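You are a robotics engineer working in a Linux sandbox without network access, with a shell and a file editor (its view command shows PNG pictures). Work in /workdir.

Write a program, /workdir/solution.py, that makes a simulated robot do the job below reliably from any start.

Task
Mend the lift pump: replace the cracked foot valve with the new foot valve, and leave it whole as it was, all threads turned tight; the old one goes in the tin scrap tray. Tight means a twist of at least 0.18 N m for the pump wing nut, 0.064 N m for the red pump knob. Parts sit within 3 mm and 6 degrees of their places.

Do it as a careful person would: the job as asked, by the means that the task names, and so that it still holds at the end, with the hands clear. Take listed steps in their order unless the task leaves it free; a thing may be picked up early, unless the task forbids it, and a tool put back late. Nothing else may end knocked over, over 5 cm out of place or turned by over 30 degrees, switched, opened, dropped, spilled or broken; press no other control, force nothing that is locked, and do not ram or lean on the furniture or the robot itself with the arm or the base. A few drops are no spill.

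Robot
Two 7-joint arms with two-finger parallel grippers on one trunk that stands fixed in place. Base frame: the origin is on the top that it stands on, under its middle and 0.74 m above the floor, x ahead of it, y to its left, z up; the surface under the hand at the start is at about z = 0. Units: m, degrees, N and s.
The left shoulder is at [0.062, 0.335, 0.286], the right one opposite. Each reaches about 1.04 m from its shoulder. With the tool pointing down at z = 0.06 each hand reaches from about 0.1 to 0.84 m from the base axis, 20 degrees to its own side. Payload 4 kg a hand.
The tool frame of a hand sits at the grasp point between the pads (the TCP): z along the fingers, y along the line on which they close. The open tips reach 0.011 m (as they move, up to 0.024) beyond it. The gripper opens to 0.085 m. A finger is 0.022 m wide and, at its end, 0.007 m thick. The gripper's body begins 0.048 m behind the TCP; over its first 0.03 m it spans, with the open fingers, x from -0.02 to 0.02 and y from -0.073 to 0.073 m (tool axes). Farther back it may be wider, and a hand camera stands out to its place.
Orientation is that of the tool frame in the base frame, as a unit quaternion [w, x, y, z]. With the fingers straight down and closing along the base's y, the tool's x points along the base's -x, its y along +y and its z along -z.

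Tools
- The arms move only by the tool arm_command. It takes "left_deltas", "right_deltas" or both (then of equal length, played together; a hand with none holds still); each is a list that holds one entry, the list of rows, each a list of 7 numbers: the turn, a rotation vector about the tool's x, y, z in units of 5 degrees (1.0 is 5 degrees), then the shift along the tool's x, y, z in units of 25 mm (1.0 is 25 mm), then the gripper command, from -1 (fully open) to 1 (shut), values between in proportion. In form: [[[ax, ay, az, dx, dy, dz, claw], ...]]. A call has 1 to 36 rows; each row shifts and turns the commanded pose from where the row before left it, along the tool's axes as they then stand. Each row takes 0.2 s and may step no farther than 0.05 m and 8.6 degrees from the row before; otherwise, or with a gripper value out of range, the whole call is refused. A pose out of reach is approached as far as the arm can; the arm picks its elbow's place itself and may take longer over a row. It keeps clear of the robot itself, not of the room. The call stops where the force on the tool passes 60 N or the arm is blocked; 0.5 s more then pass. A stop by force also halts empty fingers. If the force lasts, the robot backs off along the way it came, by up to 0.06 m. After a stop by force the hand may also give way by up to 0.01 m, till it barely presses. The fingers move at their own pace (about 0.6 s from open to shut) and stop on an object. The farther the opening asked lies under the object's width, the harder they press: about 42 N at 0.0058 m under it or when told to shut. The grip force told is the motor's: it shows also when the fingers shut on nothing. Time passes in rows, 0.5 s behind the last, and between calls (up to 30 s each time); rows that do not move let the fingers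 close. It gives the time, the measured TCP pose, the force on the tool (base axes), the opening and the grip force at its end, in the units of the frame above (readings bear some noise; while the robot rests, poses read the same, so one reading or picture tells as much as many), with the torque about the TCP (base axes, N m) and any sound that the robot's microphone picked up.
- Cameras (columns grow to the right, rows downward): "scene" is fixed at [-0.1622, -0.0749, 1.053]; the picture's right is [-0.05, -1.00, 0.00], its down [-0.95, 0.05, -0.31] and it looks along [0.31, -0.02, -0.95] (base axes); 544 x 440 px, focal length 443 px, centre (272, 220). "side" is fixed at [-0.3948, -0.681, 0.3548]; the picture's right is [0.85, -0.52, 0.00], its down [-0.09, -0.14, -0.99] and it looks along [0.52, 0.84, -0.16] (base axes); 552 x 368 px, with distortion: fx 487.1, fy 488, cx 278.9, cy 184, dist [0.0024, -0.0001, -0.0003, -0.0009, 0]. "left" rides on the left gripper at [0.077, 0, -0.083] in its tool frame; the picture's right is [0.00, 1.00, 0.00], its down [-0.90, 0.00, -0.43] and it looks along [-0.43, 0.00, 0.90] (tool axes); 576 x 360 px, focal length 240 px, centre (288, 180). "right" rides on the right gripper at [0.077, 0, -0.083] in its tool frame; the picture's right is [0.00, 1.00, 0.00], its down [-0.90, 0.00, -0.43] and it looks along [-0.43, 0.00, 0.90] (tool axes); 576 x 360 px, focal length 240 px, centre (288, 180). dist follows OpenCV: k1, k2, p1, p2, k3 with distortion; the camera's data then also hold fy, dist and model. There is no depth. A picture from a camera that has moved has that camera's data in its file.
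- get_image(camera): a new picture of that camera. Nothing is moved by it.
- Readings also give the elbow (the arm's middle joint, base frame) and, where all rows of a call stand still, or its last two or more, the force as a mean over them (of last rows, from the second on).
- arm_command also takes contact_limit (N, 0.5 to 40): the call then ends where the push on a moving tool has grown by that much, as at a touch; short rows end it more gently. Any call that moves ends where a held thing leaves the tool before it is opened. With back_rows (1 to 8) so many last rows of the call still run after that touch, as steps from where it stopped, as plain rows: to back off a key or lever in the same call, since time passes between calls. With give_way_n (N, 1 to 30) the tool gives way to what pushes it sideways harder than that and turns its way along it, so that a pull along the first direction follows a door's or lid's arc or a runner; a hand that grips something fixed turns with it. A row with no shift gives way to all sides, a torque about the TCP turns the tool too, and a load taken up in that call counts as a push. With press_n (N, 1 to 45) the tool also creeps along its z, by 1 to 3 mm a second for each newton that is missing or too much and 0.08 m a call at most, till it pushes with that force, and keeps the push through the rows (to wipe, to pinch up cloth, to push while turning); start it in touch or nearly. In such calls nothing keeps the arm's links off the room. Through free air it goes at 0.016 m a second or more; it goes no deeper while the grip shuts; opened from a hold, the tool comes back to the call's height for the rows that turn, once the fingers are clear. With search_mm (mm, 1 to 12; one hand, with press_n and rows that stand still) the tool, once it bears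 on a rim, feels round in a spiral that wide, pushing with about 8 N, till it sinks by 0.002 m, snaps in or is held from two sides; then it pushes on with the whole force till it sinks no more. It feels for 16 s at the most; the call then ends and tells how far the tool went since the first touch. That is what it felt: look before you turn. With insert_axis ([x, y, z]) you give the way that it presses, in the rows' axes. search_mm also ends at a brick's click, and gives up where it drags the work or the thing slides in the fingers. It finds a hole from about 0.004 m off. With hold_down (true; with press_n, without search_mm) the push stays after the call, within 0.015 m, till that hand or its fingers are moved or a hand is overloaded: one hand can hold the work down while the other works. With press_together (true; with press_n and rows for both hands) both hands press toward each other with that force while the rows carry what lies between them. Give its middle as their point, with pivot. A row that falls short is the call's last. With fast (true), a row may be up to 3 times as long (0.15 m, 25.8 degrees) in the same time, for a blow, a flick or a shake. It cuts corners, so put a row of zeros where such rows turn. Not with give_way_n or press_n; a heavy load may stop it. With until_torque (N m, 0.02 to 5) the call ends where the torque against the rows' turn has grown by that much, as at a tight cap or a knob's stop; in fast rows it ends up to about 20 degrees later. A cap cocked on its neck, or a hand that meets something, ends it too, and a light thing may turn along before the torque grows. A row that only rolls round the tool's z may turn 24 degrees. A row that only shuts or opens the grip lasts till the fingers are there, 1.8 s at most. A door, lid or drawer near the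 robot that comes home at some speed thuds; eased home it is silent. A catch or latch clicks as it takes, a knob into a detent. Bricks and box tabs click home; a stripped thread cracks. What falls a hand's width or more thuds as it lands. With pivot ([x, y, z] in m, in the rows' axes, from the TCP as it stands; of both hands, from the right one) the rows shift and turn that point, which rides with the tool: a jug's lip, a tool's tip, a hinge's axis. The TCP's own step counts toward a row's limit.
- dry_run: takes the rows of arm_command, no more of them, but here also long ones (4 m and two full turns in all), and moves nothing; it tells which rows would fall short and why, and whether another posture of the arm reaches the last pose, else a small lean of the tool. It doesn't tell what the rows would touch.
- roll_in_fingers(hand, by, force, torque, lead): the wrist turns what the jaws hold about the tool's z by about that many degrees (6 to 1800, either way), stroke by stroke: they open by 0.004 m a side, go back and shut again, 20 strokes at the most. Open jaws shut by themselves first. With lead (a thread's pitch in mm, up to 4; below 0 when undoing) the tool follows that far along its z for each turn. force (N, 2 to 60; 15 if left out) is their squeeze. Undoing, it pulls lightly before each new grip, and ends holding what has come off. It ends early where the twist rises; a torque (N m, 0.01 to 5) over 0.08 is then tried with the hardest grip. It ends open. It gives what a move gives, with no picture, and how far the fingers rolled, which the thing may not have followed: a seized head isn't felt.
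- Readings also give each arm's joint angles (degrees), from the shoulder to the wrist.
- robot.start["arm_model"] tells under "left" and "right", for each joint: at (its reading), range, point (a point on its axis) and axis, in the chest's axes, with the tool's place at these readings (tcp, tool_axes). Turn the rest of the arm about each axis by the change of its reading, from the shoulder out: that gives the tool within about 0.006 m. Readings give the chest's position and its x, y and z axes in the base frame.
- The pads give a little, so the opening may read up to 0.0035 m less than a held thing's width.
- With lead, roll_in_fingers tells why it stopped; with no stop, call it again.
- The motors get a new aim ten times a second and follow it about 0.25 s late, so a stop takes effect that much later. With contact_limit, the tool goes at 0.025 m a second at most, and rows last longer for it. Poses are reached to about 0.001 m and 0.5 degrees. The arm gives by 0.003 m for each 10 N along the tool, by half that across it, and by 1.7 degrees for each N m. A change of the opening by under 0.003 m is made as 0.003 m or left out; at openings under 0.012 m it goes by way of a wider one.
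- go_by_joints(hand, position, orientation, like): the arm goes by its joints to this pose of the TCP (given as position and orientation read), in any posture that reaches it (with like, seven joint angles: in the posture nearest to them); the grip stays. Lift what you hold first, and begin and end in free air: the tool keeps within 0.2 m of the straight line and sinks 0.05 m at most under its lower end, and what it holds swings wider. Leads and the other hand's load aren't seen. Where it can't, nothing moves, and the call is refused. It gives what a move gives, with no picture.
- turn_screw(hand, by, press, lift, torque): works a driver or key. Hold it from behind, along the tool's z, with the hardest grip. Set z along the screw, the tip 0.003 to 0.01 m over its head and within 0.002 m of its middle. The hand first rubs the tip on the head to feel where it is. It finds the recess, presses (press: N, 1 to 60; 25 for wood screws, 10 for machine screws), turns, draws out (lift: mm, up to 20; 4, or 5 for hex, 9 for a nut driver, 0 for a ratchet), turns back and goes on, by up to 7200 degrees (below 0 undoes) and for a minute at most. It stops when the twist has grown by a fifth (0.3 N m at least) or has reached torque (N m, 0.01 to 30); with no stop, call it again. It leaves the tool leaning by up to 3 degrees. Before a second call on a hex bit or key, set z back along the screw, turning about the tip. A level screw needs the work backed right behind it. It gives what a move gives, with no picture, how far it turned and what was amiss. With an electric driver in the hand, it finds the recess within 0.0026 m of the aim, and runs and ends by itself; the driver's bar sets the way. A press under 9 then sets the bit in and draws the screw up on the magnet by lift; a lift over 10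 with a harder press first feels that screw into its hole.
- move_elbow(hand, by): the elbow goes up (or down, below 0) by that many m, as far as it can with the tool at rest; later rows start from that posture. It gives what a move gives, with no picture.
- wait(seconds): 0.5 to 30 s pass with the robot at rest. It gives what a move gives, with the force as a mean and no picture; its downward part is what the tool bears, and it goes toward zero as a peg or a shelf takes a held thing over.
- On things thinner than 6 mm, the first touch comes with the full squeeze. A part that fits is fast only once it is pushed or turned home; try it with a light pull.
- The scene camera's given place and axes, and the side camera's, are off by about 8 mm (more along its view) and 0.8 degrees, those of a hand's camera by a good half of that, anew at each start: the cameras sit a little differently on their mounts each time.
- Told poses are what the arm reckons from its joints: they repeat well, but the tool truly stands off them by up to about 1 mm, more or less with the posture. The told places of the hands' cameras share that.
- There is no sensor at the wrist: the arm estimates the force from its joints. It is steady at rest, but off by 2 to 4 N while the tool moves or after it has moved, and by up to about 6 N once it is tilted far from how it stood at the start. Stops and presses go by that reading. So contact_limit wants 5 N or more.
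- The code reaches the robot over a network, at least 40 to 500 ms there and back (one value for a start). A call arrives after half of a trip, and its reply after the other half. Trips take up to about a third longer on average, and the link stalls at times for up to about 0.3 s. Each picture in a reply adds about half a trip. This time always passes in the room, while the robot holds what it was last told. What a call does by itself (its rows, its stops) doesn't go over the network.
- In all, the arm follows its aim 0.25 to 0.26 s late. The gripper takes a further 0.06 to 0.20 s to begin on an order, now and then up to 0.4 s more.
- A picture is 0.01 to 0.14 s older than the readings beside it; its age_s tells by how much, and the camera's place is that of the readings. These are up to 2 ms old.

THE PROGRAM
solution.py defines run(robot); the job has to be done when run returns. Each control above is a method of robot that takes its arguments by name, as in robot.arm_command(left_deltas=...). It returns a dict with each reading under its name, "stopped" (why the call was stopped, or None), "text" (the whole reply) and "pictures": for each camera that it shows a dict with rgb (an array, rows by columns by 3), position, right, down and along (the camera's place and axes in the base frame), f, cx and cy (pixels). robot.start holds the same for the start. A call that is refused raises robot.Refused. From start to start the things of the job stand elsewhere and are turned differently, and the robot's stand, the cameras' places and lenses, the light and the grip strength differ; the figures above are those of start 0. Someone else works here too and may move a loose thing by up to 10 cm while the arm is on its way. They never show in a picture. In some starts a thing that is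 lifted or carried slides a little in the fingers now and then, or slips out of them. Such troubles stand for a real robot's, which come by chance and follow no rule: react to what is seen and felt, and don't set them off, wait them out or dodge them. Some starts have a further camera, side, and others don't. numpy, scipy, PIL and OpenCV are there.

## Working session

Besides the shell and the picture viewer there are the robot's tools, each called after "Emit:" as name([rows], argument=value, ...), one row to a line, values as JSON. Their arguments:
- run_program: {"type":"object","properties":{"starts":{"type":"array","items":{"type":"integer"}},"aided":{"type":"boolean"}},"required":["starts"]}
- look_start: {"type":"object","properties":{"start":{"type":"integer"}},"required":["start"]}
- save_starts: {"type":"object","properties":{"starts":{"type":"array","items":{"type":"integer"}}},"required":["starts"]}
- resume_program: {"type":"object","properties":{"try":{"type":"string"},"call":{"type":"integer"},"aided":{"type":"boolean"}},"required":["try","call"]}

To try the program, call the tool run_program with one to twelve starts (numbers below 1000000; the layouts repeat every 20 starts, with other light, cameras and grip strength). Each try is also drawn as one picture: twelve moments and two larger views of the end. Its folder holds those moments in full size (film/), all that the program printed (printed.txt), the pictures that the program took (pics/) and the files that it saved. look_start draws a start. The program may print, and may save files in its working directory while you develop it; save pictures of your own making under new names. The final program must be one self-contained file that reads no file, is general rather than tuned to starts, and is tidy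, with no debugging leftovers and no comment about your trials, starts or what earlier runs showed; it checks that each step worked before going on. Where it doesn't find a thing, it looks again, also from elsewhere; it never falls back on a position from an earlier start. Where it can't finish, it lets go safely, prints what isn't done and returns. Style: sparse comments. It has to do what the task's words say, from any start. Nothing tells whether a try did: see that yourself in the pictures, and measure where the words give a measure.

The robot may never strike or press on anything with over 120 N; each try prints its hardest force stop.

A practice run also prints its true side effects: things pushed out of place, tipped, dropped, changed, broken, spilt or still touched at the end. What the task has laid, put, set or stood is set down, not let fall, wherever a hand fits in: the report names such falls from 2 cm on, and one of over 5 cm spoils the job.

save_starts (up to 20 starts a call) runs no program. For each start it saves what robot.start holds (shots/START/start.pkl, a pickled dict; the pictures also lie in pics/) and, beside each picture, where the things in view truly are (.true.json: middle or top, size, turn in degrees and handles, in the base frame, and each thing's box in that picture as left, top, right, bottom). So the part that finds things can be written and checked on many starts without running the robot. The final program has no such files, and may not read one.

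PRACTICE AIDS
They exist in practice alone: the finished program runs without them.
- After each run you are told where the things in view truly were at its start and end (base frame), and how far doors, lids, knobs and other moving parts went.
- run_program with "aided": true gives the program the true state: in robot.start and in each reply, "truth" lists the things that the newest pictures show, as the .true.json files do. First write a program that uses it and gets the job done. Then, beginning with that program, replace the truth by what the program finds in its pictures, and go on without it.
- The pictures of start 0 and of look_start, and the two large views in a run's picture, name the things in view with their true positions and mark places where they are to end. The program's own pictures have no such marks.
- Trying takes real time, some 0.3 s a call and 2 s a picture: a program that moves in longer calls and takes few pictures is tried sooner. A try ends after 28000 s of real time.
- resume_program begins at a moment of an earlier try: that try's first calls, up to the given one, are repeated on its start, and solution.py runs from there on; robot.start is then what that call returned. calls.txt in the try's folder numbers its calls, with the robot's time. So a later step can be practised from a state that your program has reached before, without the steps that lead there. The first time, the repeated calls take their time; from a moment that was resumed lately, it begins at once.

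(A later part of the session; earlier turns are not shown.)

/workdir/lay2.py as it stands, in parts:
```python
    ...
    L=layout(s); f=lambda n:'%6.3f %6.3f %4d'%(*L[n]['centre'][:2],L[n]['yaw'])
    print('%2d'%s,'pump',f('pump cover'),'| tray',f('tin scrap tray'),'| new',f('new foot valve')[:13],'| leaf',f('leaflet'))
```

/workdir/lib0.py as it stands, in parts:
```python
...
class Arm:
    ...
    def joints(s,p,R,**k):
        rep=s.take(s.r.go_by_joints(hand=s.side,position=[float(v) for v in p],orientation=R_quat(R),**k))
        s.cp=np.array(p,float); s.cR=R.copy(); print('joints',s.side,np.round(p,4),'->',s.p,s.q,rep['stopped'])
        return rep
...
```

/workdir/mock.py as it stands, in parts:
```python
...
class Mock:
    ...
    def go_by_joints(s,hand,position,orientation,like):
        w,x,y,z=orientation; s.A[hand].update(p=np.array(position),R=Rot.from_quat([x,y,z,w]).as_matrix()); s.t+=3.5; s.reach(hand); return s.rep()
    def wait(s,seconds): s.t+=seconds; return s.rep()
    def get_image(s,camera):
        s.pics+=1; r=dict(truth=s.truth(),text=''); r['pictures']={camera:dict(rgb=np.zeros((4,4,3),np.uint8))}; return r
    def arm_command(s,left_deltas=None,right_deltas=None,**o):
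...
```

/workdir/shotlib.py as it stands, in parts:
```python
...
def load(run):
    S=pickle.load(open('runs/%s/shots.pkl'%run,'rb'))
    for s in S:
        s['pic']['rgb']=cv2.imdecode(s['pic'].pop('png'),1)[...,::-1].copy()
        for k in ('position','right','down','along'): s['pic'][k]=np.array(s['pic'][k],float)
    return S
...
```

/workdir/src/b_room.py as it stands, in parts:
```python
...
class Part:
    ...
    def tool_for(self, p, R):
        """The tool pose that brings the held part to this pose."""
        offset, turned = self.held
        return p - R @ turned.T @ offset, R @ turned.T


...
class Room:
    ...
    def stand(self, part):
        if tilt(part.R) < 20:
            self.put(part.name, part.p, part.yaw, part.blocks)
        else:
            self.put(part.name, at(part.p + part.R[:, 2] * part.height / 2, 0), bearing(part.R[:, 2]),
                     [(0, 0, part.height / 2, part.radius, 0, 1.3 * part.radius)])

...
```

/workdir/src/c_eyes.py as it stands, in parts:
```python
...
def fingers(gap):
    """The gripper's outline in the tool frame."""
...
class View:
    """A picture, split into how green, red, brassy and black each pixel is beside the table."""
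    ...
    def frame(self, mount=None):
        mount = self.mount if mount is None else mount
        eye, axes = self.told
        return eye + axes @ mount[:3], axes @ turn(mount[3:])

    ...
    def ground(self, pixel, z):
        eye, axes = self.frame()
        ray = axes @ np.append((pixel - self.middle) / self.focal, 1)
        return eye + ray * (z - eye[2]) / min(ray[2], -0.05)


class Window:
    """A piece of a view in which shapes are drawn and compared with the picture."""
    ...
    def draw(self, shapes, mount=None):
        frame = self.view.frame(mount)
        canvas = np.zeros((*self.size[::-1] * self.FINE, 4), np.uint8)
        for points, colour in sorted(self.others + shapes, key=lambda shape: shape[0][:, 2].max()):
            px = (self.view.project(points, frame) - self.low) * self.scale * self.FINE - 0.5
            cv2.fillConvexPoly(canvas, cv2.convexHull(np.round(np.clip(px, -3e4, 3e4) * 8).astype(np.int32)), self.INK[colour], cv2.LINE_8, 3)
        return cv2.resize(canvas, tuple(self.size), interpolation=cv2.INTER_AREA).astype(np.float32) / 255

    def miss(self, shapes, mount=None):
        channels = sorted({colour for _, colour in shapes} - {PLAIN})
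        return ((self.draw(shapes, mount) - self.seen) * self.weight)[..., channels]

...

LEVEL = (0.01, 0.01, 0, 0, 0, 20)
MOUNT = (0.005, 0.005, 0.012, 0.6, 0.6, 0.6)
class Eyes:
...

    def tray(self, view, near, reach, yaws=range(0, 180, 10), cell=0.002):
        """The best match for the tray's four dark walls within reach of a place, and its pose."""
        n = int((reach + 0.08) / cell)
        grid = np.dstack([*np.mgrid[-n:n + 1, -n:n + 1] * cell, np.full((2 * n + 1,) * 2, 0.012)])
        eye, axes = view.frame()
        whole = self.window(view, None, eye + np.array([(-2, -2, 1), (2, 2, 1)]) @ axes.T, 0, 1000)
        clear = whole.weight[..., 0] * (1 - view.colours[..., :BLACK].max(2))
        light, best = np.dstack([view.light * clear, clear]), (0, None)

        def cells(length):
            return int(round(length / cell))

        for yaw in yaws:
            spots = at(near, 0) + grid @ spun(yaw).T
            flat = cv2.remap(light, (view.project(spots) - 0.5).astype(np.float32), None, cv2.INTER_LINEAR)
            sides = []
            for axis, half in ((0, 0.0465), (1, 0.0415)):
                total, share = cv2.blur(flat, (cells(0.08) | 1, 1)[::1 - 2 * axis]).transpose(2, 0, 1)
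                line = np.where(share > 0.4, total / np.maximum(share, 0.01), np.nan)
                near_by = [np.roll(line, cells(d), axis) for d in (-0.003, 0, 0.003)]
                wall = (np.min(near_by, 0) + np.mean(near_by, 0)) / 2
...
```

```bash
cd /workdir && mkdir -p old/src_v1 && cp src/* old/src_v1/ && rm src/b_room.py src/c_truth.py src/d_job.py && cat > src/a_base.py <<'E'
"""Mends the lift pump: strips it, swaps the foot valve, and builds it up again with its wing nuts tight."""
import copy
import re

import cv2
import numpy as np
from scipy.spatial.transform import Rotation

UP = np.array([0.0, 0.0, 1.0])
DOWN = np.diag([-1.0, 1.0, -1.0])
OPEN, TIP = 0.085, 0.024
UPPER, FORE, WRIST = 0.4208, 0.3143, 0.3095
NEAR, FAR = 0.25, 0.718
SHORT = 'the arm falls short'


class Failed(Exception):
    """A step that cannot be done."""


class Retry(Failed):
    """A step that went wrong and can be begun again."""


def turn(vector):
    return Rotation.from_rotvec(np.radians(vector)).as_matrix()


def turn_of(R):
    return np.degrees(Rotation.from_matrix(R).as_rotvec())


def spun(yaw):
    return turn(UP * yaw)


def upright(yaw, lean=0.0):
    return spun(yaw) @ DOWN @ turn([0, lean, 0])


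def heading(deg):
    return np.array([np.cos(np.radians(deg)), np.sin(np.radians(deg)), 0.0])


def bearing(v):
    return float(np.degrees(np.arctan2(v[1], v[0])))


def wrap(deg, span=360.0):
    return (deg + span / 2) % span - span / 2


def at(p, z):
    return np.array([p[0], p[1], z])


def apart(a, b):
    return float(np.hypot(a[0] - b[0], a[1] - b[1]))


def angle_of(cosine):
    return float(np.degrees(np.arccos(np.clip(cosine, -1, 1))))


def tilt(R):
    return angle_of(R[2, 2])


def yaw_lean(R):
    """Splits an orientation into a turn about the vertical and a following lean."""
    axis = np.cross(UP, R[:, 2])
    lean = axis / max(np.linalg.norm(axis), 1e-9) * tilt(R)
    return bearing((turn(-lean) @ R)[:, 0]), lean


def nearest_on(a, b, p):
    return a + (b - a) * np.clip((p - a) @ (b - a) / max((b - a) @ (b - a), 1e-12), 0, 1)


class Arm:
    """One arm. `aim` is the commanded pose, from which rows are reckoned; `p` and `R` are the measured one."""

    def __init__(self, robot, side):
        self.robot, self.side = robot, side
        self.sign = 1 if side == 'right' else -1
        self.shoulder = np.array([0.062, -0.335 * self.sign, 0.286])
        self.width, self.load, self.folded, self.calibrated = OPEN, None, False, False
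        self.note(robot.start)
        self.aim, self.aim_R, self.free_moves, self.rows_done = self.p, self.R, 0, 0

    def note(self, reply):
        w, x, y, z = reply[self.side + '_orientation']
        self.p, self.R = np.array(reply[self.side + '_position'], float), Rotation.from_quat([x, y, z, w]).as_matrix()
        self.force, self.gap, self.joints, self.elbow = (reply[self.side + key] for key in ('_wrist_force', '_finger_gap', '_joint angles', '_elbow'))
        if self.load:
            self.load.pose = self.load.pose_in(self.p, self.R)
        return reply['stopped']

    def roll(self, p, R):
        """The last joint's angle at this pose, with the elbow straight up."""
        return wrap(180 + self.sign * (yaw_lean(R @ DOWN)[0] - bearing(p - self.shoulder)))

    def posture(self, p, R):
        """The joint angles for this pose with the elbow straight up."""
        wrist = p - WRIST * R[:, 2] - self.shoulder
        far, out = np.linalg.norm(wrist), heading(bearing(wrist))
        upper = angle_of(wrist[2] / far) - angle_of((UPPER**2 + far**2 - FORE**2) / (2 * UPPER * far))
        elbow = 180 - angle_of((UPPER**2 + FORE**2 - far**2) / (2 * UPPER * FORE))
        axis = np.cross(UP, out)
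        forearm = turn(axis * (upper + elbow)) @ UP
        bend = np.copysign(angle_of(forearm @ R[:, 2]), np.cross(forearm, R[:, 2]) @ axis)
        return [self.sign * bearing(out), upper, 0, elbow, 0, bend, self.roll(p, R)]

    def within_reach(self, p, R):
        """The nearest place at this height, on the line from the shoulder, that the arm gets to."""
        wrist = p - WRIST * R[:, 2] - self.shoulder
        level = np.hypot(*wrist[:2])
        return p + heading(bearing(wrist)) * (np.clip(level, NEAR, np.sqrt(max(FAR**2 - wrist[2]**2, NEAR**2))) - level)

    def reaches(self, p, R):
        return apart(self.within_reach(p, R), p) < 1e-6 and abs(self.posture(p, R)[5]) < 113 and abs(self.roll(p, R)) < 160

    def rows(self, stops, step):
        """Rows through the stops (place, orientation, opening), each with the pose that it aims at."""
        p, R, out = self.aim, self.aim_R, []
        for goal, goal_R, width in stops:
            p0, R0, spin = p, R, turn_of(R.T @ goal_R)
            n = max(1, int(np.ceil(max(np.linalg.norm(goal - p) / step, np.linalg.norm(spin) / 8.3) - 0.01)))
            for k in range(1, n + 1):
                shift = np.round(R.T @ (p0 + (goal - p0) * k / n - p), 4)
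                twist = np.round(turn_of(R.T @ R0 @ turn(spin * k / n)), 1)
                p, R = p + R @ shift, R @ turn(twist)
                out.append(([*map(float, twist / 5), *map(float, shift / 0.025), float(1 - 2 * width / OPEN)], p, R, width))
        return out

    def follow(self, stops, step=0.045, rehearse=False, **options):
        """Moves through the stops; returns why the move was cut short, or None."""
        rows = self.rows(stops, step)
        for first in range(0, len(rows), 36):
            part = rows[first:first + 36]
            deltas = {self.side + '_deltas': [[row[0] for row in part]]}
            if rehearse and self.side + ' hand would fall short' in self.robot.dry_run(**deltas):
                return SHORT
            why = self.note(self.robot.arm_command(**deltas, **options))
            last = re.search(r'row (\d+)', why or '')
            n = min(int(last.group(1)), len(part)) if last else len(part)
            line = [self.aim] + [row[1] for row in part]
            _, self.aim, self.aim_R, self.width = part[n - 1]
            self.rows_done = first + n
            if why and "on the row's line" in why:
                near = [nearest_on(line[i - 1], line[i], self.p) for i in range(max(1, n - 3), n + 1)]
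                self.aim, self.free_moves = min(near, key=lambda q: np.linalg.norm(q - self.p)), 0
            elif why or 'press_n' in options:
                self.aim, self.aim_R, self.free_moves = self.p, self.R, 0
            elif np.linalg.norm(self.p - self.aim) > 0.012:
                self.aim, self.aim_R, self.free_moves, why = self.p, self.R, 0, SHORT
            self.mind_load(why)
            if why:
                return why
        return None

    def mind_load(self, why):
        if self.load and (self.gap < 0.002 or 'left the tool' in (why or '')):
            part, self.load = self.load, None
            part.held, part.seen = None, False
            raise Retry('the %s slipped out' % part.name)

    def go(self, p=None, R=None, width=None, **options):
        return self.follow([(self.aim if p is None else p, self.aim_R if R is None else R,
                             self.width if width is None else width)], **options)

    def settle(self):
        """In free air: draws the reckoned aim toward the measured pose, and keeps the elbow up."""
        self.free_moves += 1
        gain = max(1 / self.free_moves, 0.2)
        self.aim, self.aim_R = self.aim + gain * (self.p - self.aim), turn(gain * turn_of(self.R @ self.aim_R.T)) @ self.aim_R
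        sag = self.shoulder[2] + UPPER * np.cos(np.radians(self.posture(self.p, self.R)[1])) - self.elbow[2]
        if sag > 0.04:
            self.mind_load(self.note(self.robot.move_elbow(hand=self.side, by=float(sag))))

    def swing(self, p, R):
        x, y, z, w = map(float, Rotation.from_matrix(R).as_quat())
        why = self.note(self.robot.go_by_joints(hand=self.side, position=[*map(float, p)], orientation=[w, x, y, z],
                                                like=[*map(float, self.posture(p, R))]))
        self.aim, self.aim_R, self.free_moves = (self.p, self.R, 0) if why else (p, R, 4)
        self.mind_load(why)
        if why:
            raise Retry('the arm was stopped: ' + why)

    # The arm folds and unfolds straight ahead of its shoulder, so that the elbow never swings out sideways.
    @property
    def ready(self):
        return at(self.shoulder + [0.33, 0, 0], 0.40), upright(180)

    def fold(self):
        R = upright(180, 65)
        self.swing(at(self.shoulder + [0.14, 0, 0], 0.74) + WRIST * R[:, 2], R)
        self.folded = True

    def unfold(self):
        self.swing(*self.ready)
        self.folded = False
E
cat > src/b_parts.py <<'E'


# Sizes of the pump; its frame has x along the studs and the spout towards -y.
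STUD, STUD_TOP, SEAT_Z, COVER_Z, PISTON_Z = 0.056, 0.150, 0.030, 0.142, 0.052
PITCH, THREAD = 0.001, 6 * 360
TRAY_FLOOR = 0.004
GREEN, RED, BRASS, BLACK, PLAIN = range(5)


def box(length, width, low, high, x=0.0, y=0.0):
    return np.array([(x + a * length / 2, y + b * width / 2, z) for a in (-1, 1) for b in (-1, 1) for z in (low, high)])


def turned(*rings, x=0.0, y=0.0):
    return np.array([radius * heading(a) + (x, y, z) for radius, z in rings for a in range(0, 360, 18)])


def tube(radius, *ends):
    ring = turned((radius, 0))[::2]
    return np.vstack([ring[:, order] + end for end in ends for order in ([0, 1, 2], [0, 2, 1], [2, 0, 1])])


def centre_of(points):
    return (points.min(0) + points.max(0)) / 2


class Thing:
    """Convex, coloured shapes in a frame whose origin is the middle of the thing's foot. The first one marks it."""
    rests, turns, held = [(0, 0)], 12, None

    def __init__(self, name, shapes):
        self.name, self.shapes = name, shapes
        self.p, self.R, self.seen = np.zeros(3), np.eye(3), False

    @property
    def pose(self):
        return self.p, self.R

    @pose.setter
    def pose(self, pose):
        self.p, self.R = pose

    @property
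    def yaw(self):
        return yaw_lean(self.R)[0]

    @property
    def points(self):
        return np.vstack([points for points, _ in self.shapes])

    def placed(self, pose=None):
        p, R = pose or self.pose
        return [(p + points @ R.T, colour) for points, colour in self.shapes]

    def bulk(self):
        return [points for points, _ in self.placed()]

    def posed(self, p, R):
        twin = copy.copy(self)
        twin.pose = p, R
        return twin

    def ways(self):
        """Copies of the thing in each of the ways that it can rest."""
        return [self.posed(self.p, turn([lying, 0, 0]) @ spun(rolled)) for lying, rolled in self.rests]


class Stand(Thing):
    def __init__(self):
        studs = [(turned((radius, low), (radius, high), x=x), PLAIN) for x in (STUD, -STUD)
                 for radius, low, high in ((0.006, SEAT_Z, 0.132), (0.003, 0.132, STUD_TOP))]
        super().__init__('pump', [(box(0.143, 0.071, 0.018, SEAT_Z), GREEN), (box(0.197, 0.118, 0, 0.015), RED), *studs])


class Tray(Thing):
    def __init__(self):
        super().__init__('scrap tray', [])

    def bulk(self):
        walls = [box(0.1, 0.003, 0, 0.024, y=y) for y in (0.044, -0.044)] + [box(0.003, 0.09, 0, 0.024, x=x) for x in (0.049, -0.049)]
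        return [self.p + points @ self.R.T for points in walls + [box(0.1, 0.09, 0, TRAY_FLOOR)]]


class Leaflet(Thing):
    """The leaning sheet, known by the places of its coloured drawings."""
    turns = 24

    def __init__(self):
        drawings = [(63, 139, -136, -102, GREEN), (49, 59, -148, -90, RED), (143, 153, -148, -90, RED), (59, 143, -99, -90, RED),
                    (59, 143, -148, -140, RED), (144, 162, -41, -24, RED), (49, 153, -164, -163, PLAIN)]
        super().__init__('leaflet', [(self.patch(*edges), colour) for *edges, colour in drawings])

    @staticmethod
    def patch(left, right, low, high):
        return np.array([(u, 0.589 * v, 132.5 + 0.808 * v) for u in (left, right) for v in (low, high)]) / 1000

    def bulk(self):
        strips = [self.patch(-210, 210, v, v + 41) for v in range(-164, 164, 41)]
        return [self.p + np.vstack([points, points * (1, 1, 0)]) @ self.R.T for points in strips]


LEANS = (0, 4, -4, 10, -10, 18, -18, 26, -26, 34, -34)
STEEPEST = 65


class Part(Thing):
    """A loose part whose place on the pump is `home`.

    Standing, it is gripped across `width` with the fingertips at the height `tips`; lying, at its `waist`.
    `play` tells by how many degrees it is seen to tilt and to turn in the fingers.
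    """

    def __init__(self, name, shapes, home):
        super().__init__(name, shapes)
        self.home = np.array(home, float)

    @property
    def stands(self):
        return tilt(self.R) < 8

    @property
    def hover(self):
        """How far above its grip the fingers are clear of it."""
        return max(self.points[:, 2].max() - self.tips + 0.025, 0.05)

    def at_home(self, stand):
        return self.posed(stand.p + stand.R @ self.home, stand.R)

    def pose_in(self, p, R):
        offset, rotation = self.held
        return p + R @ offset, R @ rotation

    def tool_for(self, p, R):
        """The tool pose that brings the held part to this pose."""
        offset, rotation = self.held
        return p - R @ rotation.T @ offset, R @ rotation.T

    def lean_needed(self, R):
        """The tool's lean that stands the part up if it is gripped with this orientation."""
        x, _, z = R.T @ self.R[:, 2]
        return (np.degrees(np.arctan2(x, -z)) + 150) % 360 - 150

    def grasps(self):
        """Tool poses that grip the part as it stands or lies, each with a cost."""
        if self.stands:
            tools = [(upright(self.yaw + yaw, lean), abs(np.sin(np.radians(lean)))) for yaw in self.grips for lean in LEANS]
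            return [(self.p + UP * (self.tips + 0.009 * slant) - TIP * R[:, 2], R, 0) for R, slant in tools]
        axis, floor, found = self.R[:, 2], self.p[2] + (self.points @ self.R[2]).min(), []
        waist = self.p + axis * (self.waist if tilt(self.R) < 140 else self.points[:, 2].max() - self.waist)
        for yaw in (0, 8, -8, 180):
            for lean in (0, 12, -12, 25, -25):
                R = upright(bearing(axis) + 180 + yaw, lean)
                tips = waist + R[:, 2] * self.width / 4
                tips[2] = max(tips[2], floor + 0.0015 + 0.011 * abs(np.sin(np.radians(lean))))
                left = max(self.lean_needed(R) - STEEPEST, -25 - self.lean_needed(R), 0)
                found.append((tips - TIP * R[:, 2], R, left / 2 + abs(wrap(yaw, 180)) / 2))
        return found


class Nut(Part):
    tips, waist, width, grips, play = 0.003, 0.0145, 0.0147, (0, 180), (0, 8)
    rests = [(0, 0), (90, 0), (117, 0)]

    def __init__(self, name, x):
        outline = (7.5, 3.2), (17, 8.6), (19, 16), (17.8, 21.5), (10.3, 21.5), (7.5, 10.7)
        wing = np.array([(r, y, z) for r, z in outline for y in (-1.6, 1.6)]) / 1000
        super().__init__(name, [(turned((0.0076, 0), (0.0076, 0.011)), BRASS), (wing, BRASS), (wing * (-1, 1, 1), BRASS)], (x, 0, COVER_Z))
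        self.undone = 0.0  # degrees up its thread; None when it is off

    @property
    def opening(self):
        return 0.034 if self.stands else 0.056


class Valve(Part):
    tips, waist, width, opening, grips, play = 0.008, 0.0175, 0.018, 0.045, range(0, 360, 15), (0, 0)
    rests = [(0, 0), (112, 0), (180, 0)]

    def __init__(self, name, colour):
        super().__init__(name, [(turned((0.0157, 0), (0.0157, 0.0045)), colour), (turned((0.009, 0.0045), (0.009, 0.022)), colour)], (0, 0, SEAT_Z))


class Barrel(Part):
    tips, waist, width, opening, grips, play = 0.069, 0.08, 0.049, 0.075, (35, 145), (4, 1)
    rests = [(0, 0), (90, 60), (90, -60), (90, 180), (180, 0)]

    def __init__(self):
        bend = (0, -0.0485, 0.058)
        super().__init__('barrel', [(turned((0.024, 0), (0.025, 0.09)), BRASS), (tube(0.0072, (0, -0.025, 0.058), bend), BRASS),
                                    (tube(0.0072, bend, (0, -0.056, 0.043)), BRASS)], (0, 0, SEAT_Z))


class Plunger(Part):
    """The plunger with its knob, and the cover that slides on its rod."""
    tips, waist, width, opening, grips, play = 0.132, 0.146, 0.038, 0.065, (90, 270), (4, 3)
    HANGING, FITTED = 0.049, COVER_Z - PISTON_Z

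    def __init__(self):
        super().__init__('plunger', [], (0, 0, PISTON_Z))
        self.slide(self.HANGING)

    def slide(self, top, slant=0):
        cover, boss = (points @ turn([0, slant, 0]).T + UP * top for points in (box(0.136, 0.052, -0.01, 0), turned((0.0125, 0), (0.0125, 0.01))))
        self.shapes = [(cover, GREEN), (boss, BRASS), (turned((0.0195, 0), (0.0195, 0.039)), PLAIN), (turned((0.005, top + 0.01), (0.005, 0.127)), PLAIN),
                       (turned((0.012, 0.127), (0.019, 0.14), (0.019, 0.151), (0.013, 0.158)), RED)]
        return self

    def at_home(self, stand):
        return super().at_home(stand).slide(self.FITTED)

    def ways(self):
        lying = [self.posed(self.p, turn([90, 0, 0])).slide(top) for top in np.linspace(self.HANGING, 0.117, 7)]
        return [self.posed(self.p, np.eye(3)).slide(self.HANGING)] + lying
E
cat > src/d_room.py <<'E'


FAN = np.array([heading(a) for a in range(0, 360, 15)])
BODY = [turned((0.05, 0), (0.05, 0.07)), box(0.18, 0.06, 0, 0.12, x=-0.02), box(0.14, 0.04, 0, 1.0, x=-0.07),
        *[turned((0.065, 0), (0.065, 0.75), x=0.06, y=y) for y in (0.33, -0.33)]]


def hand_balls(width):
    balls = [(0, 0, -0.11, 0.04), (0, 0, -0.17, 0.048), (0, 0, -0.24, 0.048), (0, 0, -0.31, 0.055), (0.085, 0, -0.09, 0.025)]
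    for s in (1, -1):
        balls += [(0, s * (width / 2 + 0.004), 0.013, 0.011), (0, s * (width / 2 + 0.008), -0.008, 0.013),
                  (0, s * (width / 3 + 0.026), -0.035, 0.02), (0, s * 0.05, -0.065, 0.022), (0.07, s * 0.025, -0.18, 0.03)]
    return np.array(balls)


class Blocks:
    """Shapes as upright prisms, each given by its top and by how far it extends in the fan's directions."""

    def __init__(self, shapes):
        self.extent = np.array([(points @ FAN.T).max(0) for points in shapes])
        self.top = np.array([points[:, 2].max() for points in shapes])

    def beside(self, points):
        return ((points @ FAN.T)[:, None] - self.extent).max(2)

    def gaps(self, p, R, widths, load=None):
        """Level and upright gaps between each piece of the hand or its load and each block, and the lowest point."""
        balls = np.vstack([hand_balls(width) for width in widths])
        centres, carried = p + balls[:, :3] @ R.T, load.posed(*load.pose_in(p, R)).bulk() if load else []
        near = np.vstack([centres @ FAN.T - balls[:, 3:]] + [(points @ FAN.T).min(0) for points in carried])
        bottoms = np.append(centres[:, 2] - balls[:, 3], [points[:, 2].min() for points in carried])
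        return (near[:, None] - self.extent).max(2), bottoms[:, None] - self.top, bottoms.min()

    def clearance(self, p, R, width):
        level, above, _ = self.gaps(p, R, [width])
        return np.maximum(level, above).min()

    def rise(self, p, R, widths, load=None):
        """How far the tool has to rise from this pose to pass safely over what is under it."""
        level, above, lowest = self.gaps(p, R, widths, load)
        return max(0, 0.02 - above[(level < 0.015) & (self.top < 0.5)].min(initial=1), 0.03 - lowest)


class Room:
    def __init__(self, stand, things):
        self.stand, self.things = stand, [stand, *things]

    def known(self, without=()):
        return [thing for thing in self.things if thing.seen and thing not in without]

    def blocks(self, without=()):
        return Blocks(BODY + [points for thing in self.known(without) if not thing.held for points in thing.bulk()])

    def holds(self, points, margin=0.0):
        """Whether the points lie on the work table, which is narrowest on the side of the spout."""
        if not self.stand.seen:
            return np.hypot(points[..., 0], points[..., 1]) < 0.9
        q = (points - self.stand.p) @ self.stand.R
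        return (q[..., 1] > margin - 0.35) & (np.abs(q[..., :2]).max(-1) < 0.58 - margin)

    def floors(self, spot_at):
        """The heights that a thing may rest on, given where it would be at each height."""
        blocks = self.blocks()
        tops = [top for k, top in enumerate(blocks.top) if k >= len(BODY) and blocks.beside(spot_at(top)[None])[0, k] < 0]
        return [0.0, *sorted(tops)[-2:]]

    def route(self, arm, goal, goal_R, width):
        """Stops round the shoulder from the arm's aim to the goal, no higher than what is on the way demands."""
        ends = []
        for p, R in ((arm.aim, arm.aim_R), (goal, goal_R)):
            az = bearing(p - arm.shoulder)
            ends.append(np.array([apart(p, arm.shoulder), az, az + arm.sign * (arm.roll(p, R) - 180), p[2], *yaw_lean(R @ DOWN)[1]]))
        a, b = ends
        swept = np.hypot(b[0] - a[0], np.radians(b[1] - a[1]) * max(a[0], b[0]))
        n = max(1, int(np.ceil(max(swept / 0.035, np.hypot(b[2] - a[2], np.linalg.norm(b[4:] - a[4:])) / 7.8))))
        blocks, widths, poses, need = self.blocks(), [arm.gap] if arm.load else np.linspace(arm.gap, width, 3), [], []
        for t in np.linspace(0, 1, n + 1):
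            r, az, yaw, z, *lean = a + (b - a) * t
            R = turn(lean) @ upright(yaw)
            p = at(arm.shoulder + r * heading(az), z)
            poses.append((p, R))
            need.append(z + blocks.rise(arm.within_reach(p, R), R, widths, arm.load))
        heights = np.minimum(np.maximum.accumulate(need), np.maximum.accumulate(need[::-1])[::-1])
        padded = np.pad(heights, 1, mode='edge')
        heights = np.maximum(heights, np.maximum(padded[:-2], padded[2:]) - 0.015)
        stops = [(arm.within_reach(at(p, z), R), R, width) for (p, R), z in zip(poses, heights)]
        if heights[0] > a[3] + 0.01:
            stops.insert(0, stops[0])
        if heights[-1] > b[3] + 0.002:
            stops += [stops[-1], (arm.within_reach(goal, goal_R), goal_R, width)]
        return stops

    def free_spot(self, part, arms):
        """The place nearest the pump where the part can stand with room for these arms' hands around it."""
        grid = np.dstack([*np.mgrid[-0.42:0.421:0.015, -0.42:0.421:0.015], np.zeros((57, 57))]).reshape(-1, 3) + self.stand.p
        grid, blocks = grid[self.holds(grid, 0.13)], self.blocks([part])
        room = np.where(blocks.top > 0.06, 0.075, 0.05) + (0.04 if part.tips > 0.05 else 0)
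        cost = np.linalg.norm(grid - self.stand.p, axis=1) + 10 * np.maximum(room - blocks.beside(grid), 0).max(1) + 10 * np.maximum(0.05 - grid[:, 0], 0)
        for arm in arms:
            cost += 20 * np.maximum(np.abs(np.hypot(*(grid - arm.shoulder)[:, :2].T) - 0.455) - 0.155, 0)
        return grid[np.argmin(cost)]

    def far_spot(self, arm, lean):
        """A place and a tool pose, pointing away from the shoulder, for setting a part down with the hand almost level."""
        blocks, ranked = self.blocks(), []
        for az in range(-20, 91, 5):
            R = upright(180 + arm.sign * az, lean)
            for r in np.arange(0.3, 0.6, 0.02) + WRIST * np.sin(np.radians(lean)):
                spot = at(arm.shoulder + r * heading(arm.sign * az), 0)
                tool = spot + UP * arm.load.waist
                if self.holds(spot, 0.1) and arm.reaches(tool, R) and arm.reaches(tool + 0.2 * UP, R):
                    free = min(blocks.clearance(tool, R, arm.load.opening), blocks.beside(spot[None]).min() - (0.09 if arm.load.tips > 0.05 else 0.05))
                    ranked.append((r - 10 * min(free, 0.03), len(ranked), free, spot, R))
        if not ranked or min(ranked)[2] < 0:
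            raise Failed('there is no room to stand the %s up' % arm.load.name)
        return min(ranked)[3:]
E
python3 - <<'E'
s=open('src/c_eyes.py').read()
head=s[:s.index("LEVEL = (0.01")]
tray=s[s.index("    def tray(self"):]
tray=tray.replace("""        eye, axes = view.frame()
        whole = self.window(view, None, eye + np.array([(-2, -2, 1), (2, 2, 1)]) @ axes.T, 0, 1000)
""","""        whole = self.whole(view)
""").replace("near, reach, yaws=range(0, 180, 10), cell=0.002)","near, reach)").replace("for yaw in yaws","for yaw in range(0, 180, 10)").replace("        n = int((reach + 0.08) / cell)\n","        cell = 0.003\n        n = int((reach + 0.08) / cell)\n")
mid='''# Ways in which a fit may move a thing: each row is a likely shift and turn.
LEVEL = np.diag([0.01, 0.01, 0, 0, 0, 20])
FREE = np.diag([0.01, 0.01, 0.01, 15, 15, 20])
MOUNT = np.array([0.005, 0.005, 0.012, 0.6, 0.6, 0.6])


class Eyes:
    def __init__(self, robot, room, arms):
        self.robot, self.room, self.arms = robot, room, arms
        self.mounts = {camera: np.zeros(6) for camera in ('scene', 'left', 'right')}

    def look(self, arm=None):
        camera = arm.side if arm else 'scene'
        hand = np.vstack([box(0.04, 0.12, 0, TIP), box(0.14, 0.16, -0.2, -0.05, x=0.04)])
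        cover = [a.p + points @ a.R.T for a in ([arm] if arm else self.arms) for points in (fingers(a.gap) if arm else [hand])]
        return View(self.robot.get_image(camera=camera)['pictures'][camera], self.mounts[camera], cover)

    def window(self, view, thing, points, margin, pixels):
        others = [other for other in self.room.known() if not thing or other.name != thing.name]
        hidden = [points for other in others if isinstance(other, Leaflet) for points in other.bulk()]
        return Window(view, points, margin, pixels, [shape for other in others for shape in other.placed()], hidden)

    def whole(self, view, thing=None):
        eye, axes = view.frame()
        return self.window(view, thing, eye + np.array([(-2, -2, 1), (2, 2, 1)]) @ axes.T, 0, 1000)

    def match(self, thing, views):
        points = thing.p + thing.points @ thing.R.T
        return float(np.mean([self.window(view, thing, points, 0.12, 120).match(thing.placed()) for view in views]))

    def best(self, things, views):
        """The best match among these guesses, and that guess."""
        return max([(self.match(thing, views), k, thing) for k, thing in enumerate(things)], default=(0, 0, None))[::2]

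    def fit(self, thing, views, moves=LEVEL, pivot=None, calibrate=False, stages=(36, 80, 200)):
        """A copy of the thing, moved until its drawing covers what is seen. Calibrating also corrects the camera's mount."""
        moves, mount = moves[np.abs(moves).any(1)], views[0].mount
        pivot = thing.p + thing.R @ centre_of(thing.points) if pivot is None else pivot
        radius = np.linalg.norm(thing.p + thing.points @ thing.R.T - pivot, axis=1).max()
        distance, n = np.linalg.norm(pivot - views[0].told[0]), len(moves)
        sizes = np.linalg.norm(moves[:, :3], axis=1) + np.radians(np.linalg.norm(moves[:, 3:], axis=1)) * radius
        x = np.zeros(n)
        if calibrate:
            x, sizes = np.append(x, mount / MOUNT), np.concatenate([sizes, MOUNT[:3], np.radians(MOUNT[3:]) * distance])

        def moved(x):
            shift, spin = x[:n] @ moves[:, :3], turn(x[:n] @ moves[:, 3:])
            return pivot + shift + spin @ (thing.p - pivot), spin @ thing.R

        def misses(x):
            shapes = thing.placed(moved(x))
            return np.concatenate([cv2.GaussianBlur(w.miss(shapes, x[n:] * MOUNT if calibrate else None), (0, 0), 1.2).ravel() for w in windows])

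        for pixels in stages:
            p, R = moved(x)
            windows = [self.window(view, thing, p + thing.points @ R.T, 0.05 + 8 / pixels, pixels) for view in views]
            prior = windows[0].scale.min()
            steps = 0.7 * distance / (views[0].focal[0] * prior) / sizes
            for _ in range(6):
                J = np.array([(misses(x + d) - misses(x - d)) / (2 * d.sum()) for d in np.diag(steps)], float)
                dx = np.linalg.solve(J @ J.T + prior * np.eye(len(x)), -J @ misses(x) - prior * x)
                before, x = x, min([x + dx * k for k in (0, 0.5, 1, 2)], key=lambda t: (misses(t) ** 2).sum() + prior * t @ t)
                if calibrate:
                    mount[:] = x[n:] * MOUNT
                if np.abs((x - before) / steps).max() < 0.2:
                    break
        return thing.posed(*moved(x))

    def blobs(self, view, thing, allowed):
        """The middles of the patches in the thing's colour that nothing known explains."""
        (points, colour), (eye, axes), whole = thing.shapes[0], view.frame(), self.whole(view, thing)
        spare = whole.seen[..., colour] * whole.weight[..., 0] * (1 - cv2.dilate(whole.draw([])[..., colour], np.ones((5, 5))))
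        mask = cv2.morphologyEx((spare > 0.4).astype(np.uint8), cv2.MORPH_CLOSE, np.ones((3, 3)))
        _, _, stats, middles = cv2.connectedComponentsWithStats(mask)
        found = []
        for area, pixel in zip(stats[1:, cv2.CC_STAT_AREA], middles[1:] + 0.5):
            spot = view.ground(pixel, centre_of(points)[2])
            share = area / np.prod(np.sort(np.ptp(points, axis=0))[1:] * view.focal / ((spot - eye) @ axes[:, 2]))
            if 0.1 < share < 8 and self.room.holds(spot) and allowed(spot):
                found.append((abs(np.log(share)), len(found), pixel))
        return [pixel for _, _, pixel in sorted(found)[:6]]

    def search(self, thing, views, allowed=lambda spot: True):
        """The best match for the thing, standing or lying anywhere in the first view, and a copy of it in that pose."""
        view, guesses = views[0], []
        for pixel in self.blobs(view, thing, allowed):
            for way in thing.ways():
                mark = centre_of(way.shapes[0][0])
                height, reach = (way.R @ mark)[2] - (way.points @ way.R[2]).min(), np.linalg.norm(way.points - mark, axis=1).max()
                for floor in self.room.floors(lambda z: view.ground(pixel, z + height)):
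                    spot = view.ground(pixel, floor + height)
                    windows = [self.window(v, thing, spot + tube(reach, (0, 0, 0)), 0, 5 * thing.turns) for v in views]
                    turns = [spun(yaw) @ way.R for yaw in np.arange(thing.turns) * 360 / thing.turns]
                    ranked = [(sum(w.match(way.placed((spot - R @ mark, R))) for w in windows), len(guesses), k, way.posed(spot - R @ mark, R))
                              for k, R in enumerate(turns)]
                    guesses += sorted(ranked)[-2:]
        return self.best([self.fit(guess[-1], views, 2 * LEVEL, stages=(36, 80)) for guess in sorted(guesses)[-7:]], views)

'''
open('src/c_eyes.py','w').write(head+mid+tray)
E
cat > src/e_job.py <<'E'


SURE, LIKELY, TRAY_SCORE = 0.5, 0.28, 0.17
LOOKOUT = 0.32
PUSH = 26  # N on a wing, 11 to 19 mm from the stud: at least 0.28 N m


class Handler:
    """Finds, picks up, carries and sets down the loose parts."""

    def __init__(self, robot, stand, things):
        self.robot, self.stand, self.room = robot, stand, Room(stand, things)
        self.arms = [Arm(robot, 'right'), Arm(robot, 'left')]
        self.eyes, self.worker, self.active = Eyes(robot, self.room, self.arms), None, None

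    def travel(self, arm, p, R, width=None):
        width = arm.width if width is None else width
        why = arm.follow(self.room.route(arm, p, R, width), rehearse=True)
        if why == SHORT:
            high = 0.36 + (arm.load.tips if arm.load else 0)
            arm.go(arm.within_reach(at(arm.aim, high), arm.aim_R))
            arm.swing(arm.within_reach(at(p, high), R), R)
            why = arm.follow(self.room.route(arm, p, R, width), rehearse=True)
        if why:
            raise Retry('the way was blocked: ' + why)
        arm.settle()

    def withdraw(self, arm):
        if not arm.folded:
            self.travel(arm, *arm.ready)

    def use(self, arm):
        """Clears the table of the other arm, and has this one's camera calibrated."""
        other = self.arms[arm is self.arms[0]]
        if not other.folded:
            self.withdraw(other)
            other.fold()
        if arm.folded:
            arm.unfold()
        self.active = arm
        if self.stand.seen and not arm.calibrated:
            self.eyes.fit(self.stand, self.circle(arm, self.stand), LEVEL / 5, calibrate=True)
            arm.calibrated = True
        return arm

    def view_from(self, arm, p, roll):
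        """A view from this place, or from as far above it as is safe."""
        R = upright(bearing(p - arm.shoulder) + 180 + roll)
        p = arm.within_reach(p, R)
        self.travel(arm, p + UP * self.room.blocks().rise(p, R, [OPEN]), R, OPEN)
        return self.eyes.look(arm)

    @staticmethod
    def rolls(arm, roll):
        return (roll, 0, -roll) if arm.sign * arm.joints[6] > 0 else (-roll, 0, roll)

    def circle(self, arm, pump):
        """Three views of the pump from different sides, places and heights."""
        top = max([(pump.points[:, 2]).max()] + [points[:, 2].max() for thing in self.room.known() for points in thing.bulk() if apart(thing.p, pump.p) < 0.1])
        return [self.view_from(arm, at(pump.p + pump.R[:, 0] * along, top + above), roll)
                for along, above, roll in zip((0.05, 0, -0.05), (0.09, 0.05, 0.09), self.rolls(arm, 100))]

    def nearest_arm(self, p):
        return min(self.arms, key=lambda arm: max(abs(apart(p, arm.shoulder) - 0.46), 0.17) + 0.01 * (arm is not self.active))

    def lookouts(self, near):
        """Views to search in: from above that place, from the scene camera, and from places all round."""
        centre = self.stand.p if self.stand.seen else np.array([0.3, 0, 0])
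        ring = sorted([centre + 0.25 * heading(a) for a in range(0, 360, 60)], key=lambda p: apart(p, near))
        for place in [near] + [p for p in ring if p[0] > 0.05 and self.room.holds(p, 0.1)]:
            arm = self.use(self.nearest_arm(place))
            for roll in self.rolls(arm, 120) if place is near else (90, -90):
                yield self.view_from(arm, at(place, LOOKOUT), roll)
            if place is near:
                self.withdraw(arm)
                yield self.eyes.look()

    def hunt(self, part):
        """Looks for a part that is not where it was, and makes out how it stands or lies."""
        part.seen, decoys = False, []
        for view in self.lookouts(part.p):
            score, guess = self.eyes.search(part, [view], lambda spot: all(apart(spot, p) > 0.025 for p in decoys))
            score, guess = max((score, guess), self.eyes.best([part.at_home(self.stand)], [view]), key=lambda found: found[0])
            if score > LIKELY:
                if self.study(part, guess):
                    return
                decoys.append(guess.p + guess.R @ centre_of(guess.shapes[0][0]))
        raise Failed('the %s is nowhere to be seen' % part.name)

    def study(self, part, guess):
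        middle, size = guess.p + guess.R @ centre_of(guess.points), np.linalg.norm(np.ptp(guess.points, axis=0))
        arm = self.use(self.nearest_arm(middle))
        views = [self.view_from(arm, middle + UP * (0.07 + 0.6 * size), roll) for roll in self.rolls(arm, 110)]
        near = [self.eyes.search(part, views[k:] + views[:k], lambda spot: apart(spot, middle) < 0.04 + size / 2 + middle[2])[1] for k in (0, 1)]
        score, found = self.eyes.best([self.eyes.fit(g, views) for g in (guess, *near) if g], views)
        askew_score, askew = self.eyes.best([self.eyes.fit(found, views, FREE)], views)
        if askew_score > score + (0.06 if found.stands else 0):
            score, found = askew_score, askew
        if score > SURE:
            part.pose, part.shapes, part.seen = found.pose, found.shapes, True
        return part.seen

    def examine(self, arm, part):
        """Checks from close above that the part is about where it is thought to be, and corrects its pose."""
        views = [self.eyes.look(arm)]
        guesses = [part.posed(part.p, spun(yaw) @ part.R) for yaw in ((0, 30, 60, 90, -30, -60) if isinstance(part, Nut) and part.stands else (0,))]
        moves = LEVEL * (1, 1, 1, 1, 1, not (isinstance(part, Valve) and part.stands))
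        score, found = self.eyes.best([self.eyes.fit(guess, views, moves) for guess in guesses[:1]], views)
        if score < 0.7 and len(guesses) > 1:
            score, found = self.eyes.best([self.eyes.fit(guess, views, moves) for guess in guesses], views)
        part.seen = score > SURE
        if part.seen:
            part.pose = found.pose
        return part.seen

    def best(self, arms, poses, width, without=()):
        """The most comfortable of these tool poses, with the arm for it."""
        blocks, ranked = self.room.blocks(without), []
        for arm in arms:
            for p, R, cost in poses:
                if arm.reaches(p, R) and arm.reaches(p + UP * 0.05, R):
                    free, roll = blocks.clearance(p, R, width), arm.roll(p, R)
                    if free > 0.002:
                        cost += (tilt(R @ DOWN) / 4 + 100 * max(0.035 - free, 0) + max(abs(roll) - 90, 0) / 20
                                 + abs(roll - arm.joints[6]) / 300 + 1.2 * (arm is not self.worker))
                        ranked.append((cost, len(ranked), arm, p, R))
        if not ranked:
            raise Failed('no hand gets there')
        return min(ranked)[2:]

    def take(self, part, arms=None):
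        """Finds the part, grips it and lifts it clear; returns the arm that holds it."""
        for _ in range(5):
            if not part.seen:
                self.hunt(part)
            around = [thing for thing in self.room.things if thing is part or apart(thing.p, part.p) < 0.01 and isinstance(thing, Part)]
            arm, p, R = self.best(arms or self.arms, part.grasps(), part.opening, around)
            self.travel(self.use(arm), p + UP * part.hover, R, part.opening)
            before, before_R = part.pose
            if self.examine(arm, part):
                spin = part.R @ before_R.T
                if apart(part.p, before) < 0.006 and np.linalg.norm(turn_of(spin)) < 8:
                    self.grip(arm, part, part.p + spin @ (p - before), spin @ R)
                    self.lift(arm)
                    return arm
        raise Retry('the %s is never where it seemed' % part.name)

    def grip(self, arm, part, p, R):
        arm.go(p + UP * part.hover, R, part.opening)
        touched = arm.go(p, contact_limit=8) and arm.p[2] > p[2] + 0.003
        if not touched:
            arm.go(width=0)
        if touched or (abs(arm.gap - part.width) > 0.004 if part.stands else arm.gap < 0.008):
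            part.seen = False
            raise Retry('the fingers missed the ' + part.name)
        part.held, arm.load = (R.T @ (part.p - at(p, arm.p[2])), R.T @ part.R), part

    def lift(self, arm):
        if isinstance(arm.load, Plunger) and arm.load.stands:
            arm.load.slide(Plunger.HANGING)
        why = arm.go(arm.aim + UP * max(self.room.blocks().rise(arm.aim, arm.aim_R, [arm.gap], arm.load), 0.025), step=0.02)
        if why:
            raise Retry('the %s did not come up: %s' % (arm.load.name, why))
        arm.settle()

    def check_grip(self, arm):
        """Corrects how the part sits in the fingers. Its depth along the line of sight can't be told, and is kept."""
        part, view = arm.load, self.eyes.look(arm)
        pads = arm.p + arm.R[:, 2] * (TIP - 0.007)
        across = np.cross(arm.R[:, 1], pads - view.frame()[0])
        moves = np.array([[*across * 0.002 / np.linalg.norm(across), 0, 0, 0], [0, 0, 0, *arm.R[:, 1] * part.play[0]], [0, 0, 0, *part.R[:, 2] * part.play[1]]])
        score, found = self.eyes.best([self.eyes.fit(part, [view], moves, pads)], [view])
        if score > SURE:
            part.pose, part.held = found.pose, (arm.R.T @ (found.p - arm.p), arm.R.T @ found.R)
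        return view

    def carry(self, arm, poses, above, without=()):
        """Carries the held part to above the handiest of these poses (each with a cost), and returns that pose."""
        part = arm.load
        _, p, R = self.best([arm], [(*part.tool_for(p, R), cost) for p, R, cost in poses], part.opening, without)
        self.travel(arm, p + UP * above, R)
        return part.pose_in(p, R)

    def lower(self, arm, p, R, start, limit=6):
        """Brings the held part down to this pose until it touches; returns how far it stays above it."""
        tool, tool_R = arm.load.tool_for(p, R)
        arm.go(tool + UP * start, tool_R, step=0.02)
        arm.go(tool - UP * 0.005, contact_limit=limit)
        return arm.p[2] - tool[2]

    def release(self, arm, floor):
        """Lets go of a part that bears on that height, and rises clear of it."""
        part, arm.load = arm.load, None
        part.pose, part.held = (at(part.p, floor), spun(part.yaw)), None
        arm.go(width=max(part.opening, min(arm.gap + 0.018, OPEN)))
        arm.go(arm.aim + UP * part.hover)
        arm.settle()

    def resting(self, part, spot, R):
        return spot - UP * (part.points @ R[2]).min(), R

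    def park(self, arm):
        """Stands the held part on a free piece of the table."""
        part = arm.load
        lean = np.clip(part.lean_needed(arm.R), -35, STEEPEST)
        if lean > 35:
            return self.stand_up(arm, lean)
        spot = self.room.free_spot(part, [arm, self.worker])
        p, R = self.carry(arm, [(*self.resting(part, spot, upright(yaw, lean) @ part.held[1]), 0) for yaw in range(0, 360, 15)], 0.03)
        self.check_grip(arm)
        self.lower(arm, p, R, 0.016)
        self.release(arm, 0)
        self.examine(arm, part)

    def stand_up(self, arm, lean):
        """Sets down a part that was gripped lying, with the hand turned out almost level."""
        part = arm.load
        spot, tool_R = self.room.far_spot(arm, lean)
        p, R = self.resting(part, spot, tool_R @ part.held[1])
        tool, tool_R = part.tool_for(p, R)
        start = at(tool - WRIST * tool_R[:, 2], 0.3 + part.waist / 2), upright(yaw_lean(tool_R @ DOWN)[0])
        self.travel(arm, *start)
        arm.swing(tool + UP * 0.18, tool_R)
        try:
            if isinstance(part, Plunger):
                part.slide(Plunger.HANGING)
            arm.go(tool + UP * 0.04)
            self.check_grip(arm)
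            self.lower(arm, p, R, 0.025)
            self.release(arm, 0)
        finally:
            arm.go(tool + UP * 0.18, tool_R)
            arm.swing(*start)

    def fetch(self, part):
        """Has the working arm hold the part straight, by way of the table if it can't at once."""
        for _ in range(4):
            arm = self.take(part)
            if arm is self.worker and part.stands and tilt(arm.aim_R @ DOWN) < 5.5:
                return arm
            self.park(arm)
        raise Failed('the %s cannot be gripped straight' % part.name)

    def recover(self):
        """After a mishap: sets down what is held, or lets go, and lets things come to rest."""
        arm = self.active
        if arm and arm.load:
            self.lift(arm)
            self.park(arm)
        elif arm:
            arm.go(width=min(arm.gap + 0.012, OPEN))
            arm.go(arm.aim + UP * self.room.blocks().rise(arm.aim, arm.aim_R, [arm.gap]))
            arm.note(self.robot.wait(seconds=1.5))


class Job(Handler):
    def __init__(self, robot):
        self.tray, self.leaflet, self.plunger, self.barrel = Tray(), Leaflet(), Plunger(), Barrel()
        self.nuts = [Nut('first wing nut', STUD), Nut('second wing nut', -STUD)]
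        self.old, self.new = Valve('cracked valve', BLACK), Valve('new valve', BRASS)
        super().__init__(robot, Stand(), [self.tray, self.leaflet, self.plunger, self.barrel, *self.nuts, self.old, self.new])

    def home(self, part):
        return part.at_home(self.stand).p

    def first_sight(self, views, search, least):
        for view in views:
            score, found = search(view)
            if score > least:
                return found
        return None

    def survey(self):
        for arm in self.arms:
            self.withdraw(arm)
        self.stand.pose, self.stand.seen = (np.zeros(3), np.eye(3)), False
        fitted = [self.plunger, self.barrel, *self.nuts]
        pump = Thing('pump', [shape for part in fitted for shape in part.at_home(self.stand).placed()] + self.stand.shapes)
        scene = self.eyes.look()
        rough = (self.first_sight([scene], lambda view: self.eyes.search(pump, [view]), SURE)
                 or self.first_sight(self.lookouts(np.array([0.3, 0, 0])), lambda view: self.eyes.search(pump, [view]), SURE))
        if not rough:
            raise Failed('the pump is nowhere to be seen')
        self.worker = min(self.arms, key=lambda arm: abs(apart(rough.p, arm.shoulder) - 0.45) - 0.03 * arm.sign)
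        views = self.circle(self.use(self.worker), rough)
        pump = self.eyes.fit(rough, views, 3 * LEVEL, calibrate=True)
        pump = self.eyes.best([pump, pump.posed(pump.p, pump.R @ spun(180))], views)[1]
        score, pump = self.eyes.best([self.eyes.fit(pump, views, calibrate=True, stages=(120, 260))], views)
        if score < 0.65:
            raise Retry('the pump is not clearly seen')
        self.eyes.fit(pump, [scene], 0 * LEVEL, calibrate=True)
        self.stand.pose, self.stand.seen, self.worker.calibrated = pump.pose, True, True
        for part in (*fitted, self.old):
            home = part.at_home(self.stand)
            part.pose, part.shapes, part.seen = home.pose, home.shapes, True
        for nut in self.nuts:
            nut.R = self.eyes.best([nut.posed(nut.p, nut.R @ spun(yaw)) for yaw in range(-90, 90, 10)], views)[1].R
        for thing in (self.leaflet, self.new):
            standing = thing.posed(*thing.pose)
            standing.rests = [(0, 0)]
            found = self.first_sight([scene, *views], lambda view: self.eyes.search(standing, [view]), LIKELY)
            thing.pose, thing.seen = (found or self.stand).pose, bool(found)
        if not self.new.seen:
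            self.hunt(self.new)
        self.find_tray([scene, *views])

    def find_tray(self, views=()):
        near, self.tray.seen = self.tray.p if self.tray.seen else self.stand.p, False
        for source in (views, self.lookouts(near)):
            pose = self.first_sight(source, lambda view: self.eyes.tray(view, self.stand.p, 0.45), TRAY_SCORE)
            if pose:
                self.tray.pose, self.tray.seen = pose, True
                return
        raise Failed('the scrap tray is nowhere to be seen')

    def facing(self, nut):
        """The handier of the two tool headings along the line of the studs."""
        return min((self.stand.yaw, self.stand.yaw + 180), key=lambda yaw: abs(self.worker.roll(self.home(nut), upright(yaw))))

    def finger(self, nut, sense):
        """Sets the shut fingertips down between the wings. Returns their stop for each further turn of the nut."""
        arm, stud, wings, undone = self.worker, self.home(nut), nut.yaw, nut.undone
        R = turn(12 * heading(bearing(stud - self.stand.p) + 90)) @ upright(self.facing(nut))

        def stop(by):
            tips = stud + 0.0235 * heading(wings + 143 * sense + by) + UP * (0.009 + PITCH * np.clip(undone + by, 0, THREAD) / 360)
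            return tips - TIP * R[:, 2], R, 0.0

        p = stop(-53 * sense)[0]
        if apart(arm.aim, p) > 0.04:
            self.travel(arm, at(p, 0.245), R, 0.0)
        arm.follow([(at(p, 0.21), R, 0.0), (p + UP * 0.016, R, 0.0)])
        if arm.go(p, contact_limit=8) and arm.p[2] > p[2] + 0.003:
            arm.go(at(p, 0.21))
            self.examine(arm, nut)
            raise Retry('the fingers landed on a wing')
        return stop

    def turned_by(self, nut, by):
        nut.undone = np.clip(nut.undone + by, 0, THREAD)
        nut.pose = self.home(nut) + UP * PITCH * nut.undone / 360, spun(nut.yaw + by)

    def pull(self, arm):
        """Whether the held nut comes up under a light pull."""
        z = arm.p[2]
        arm.go(at(arm.aim, z + 0.004))
        if arm.p[2] > z + 0.002:
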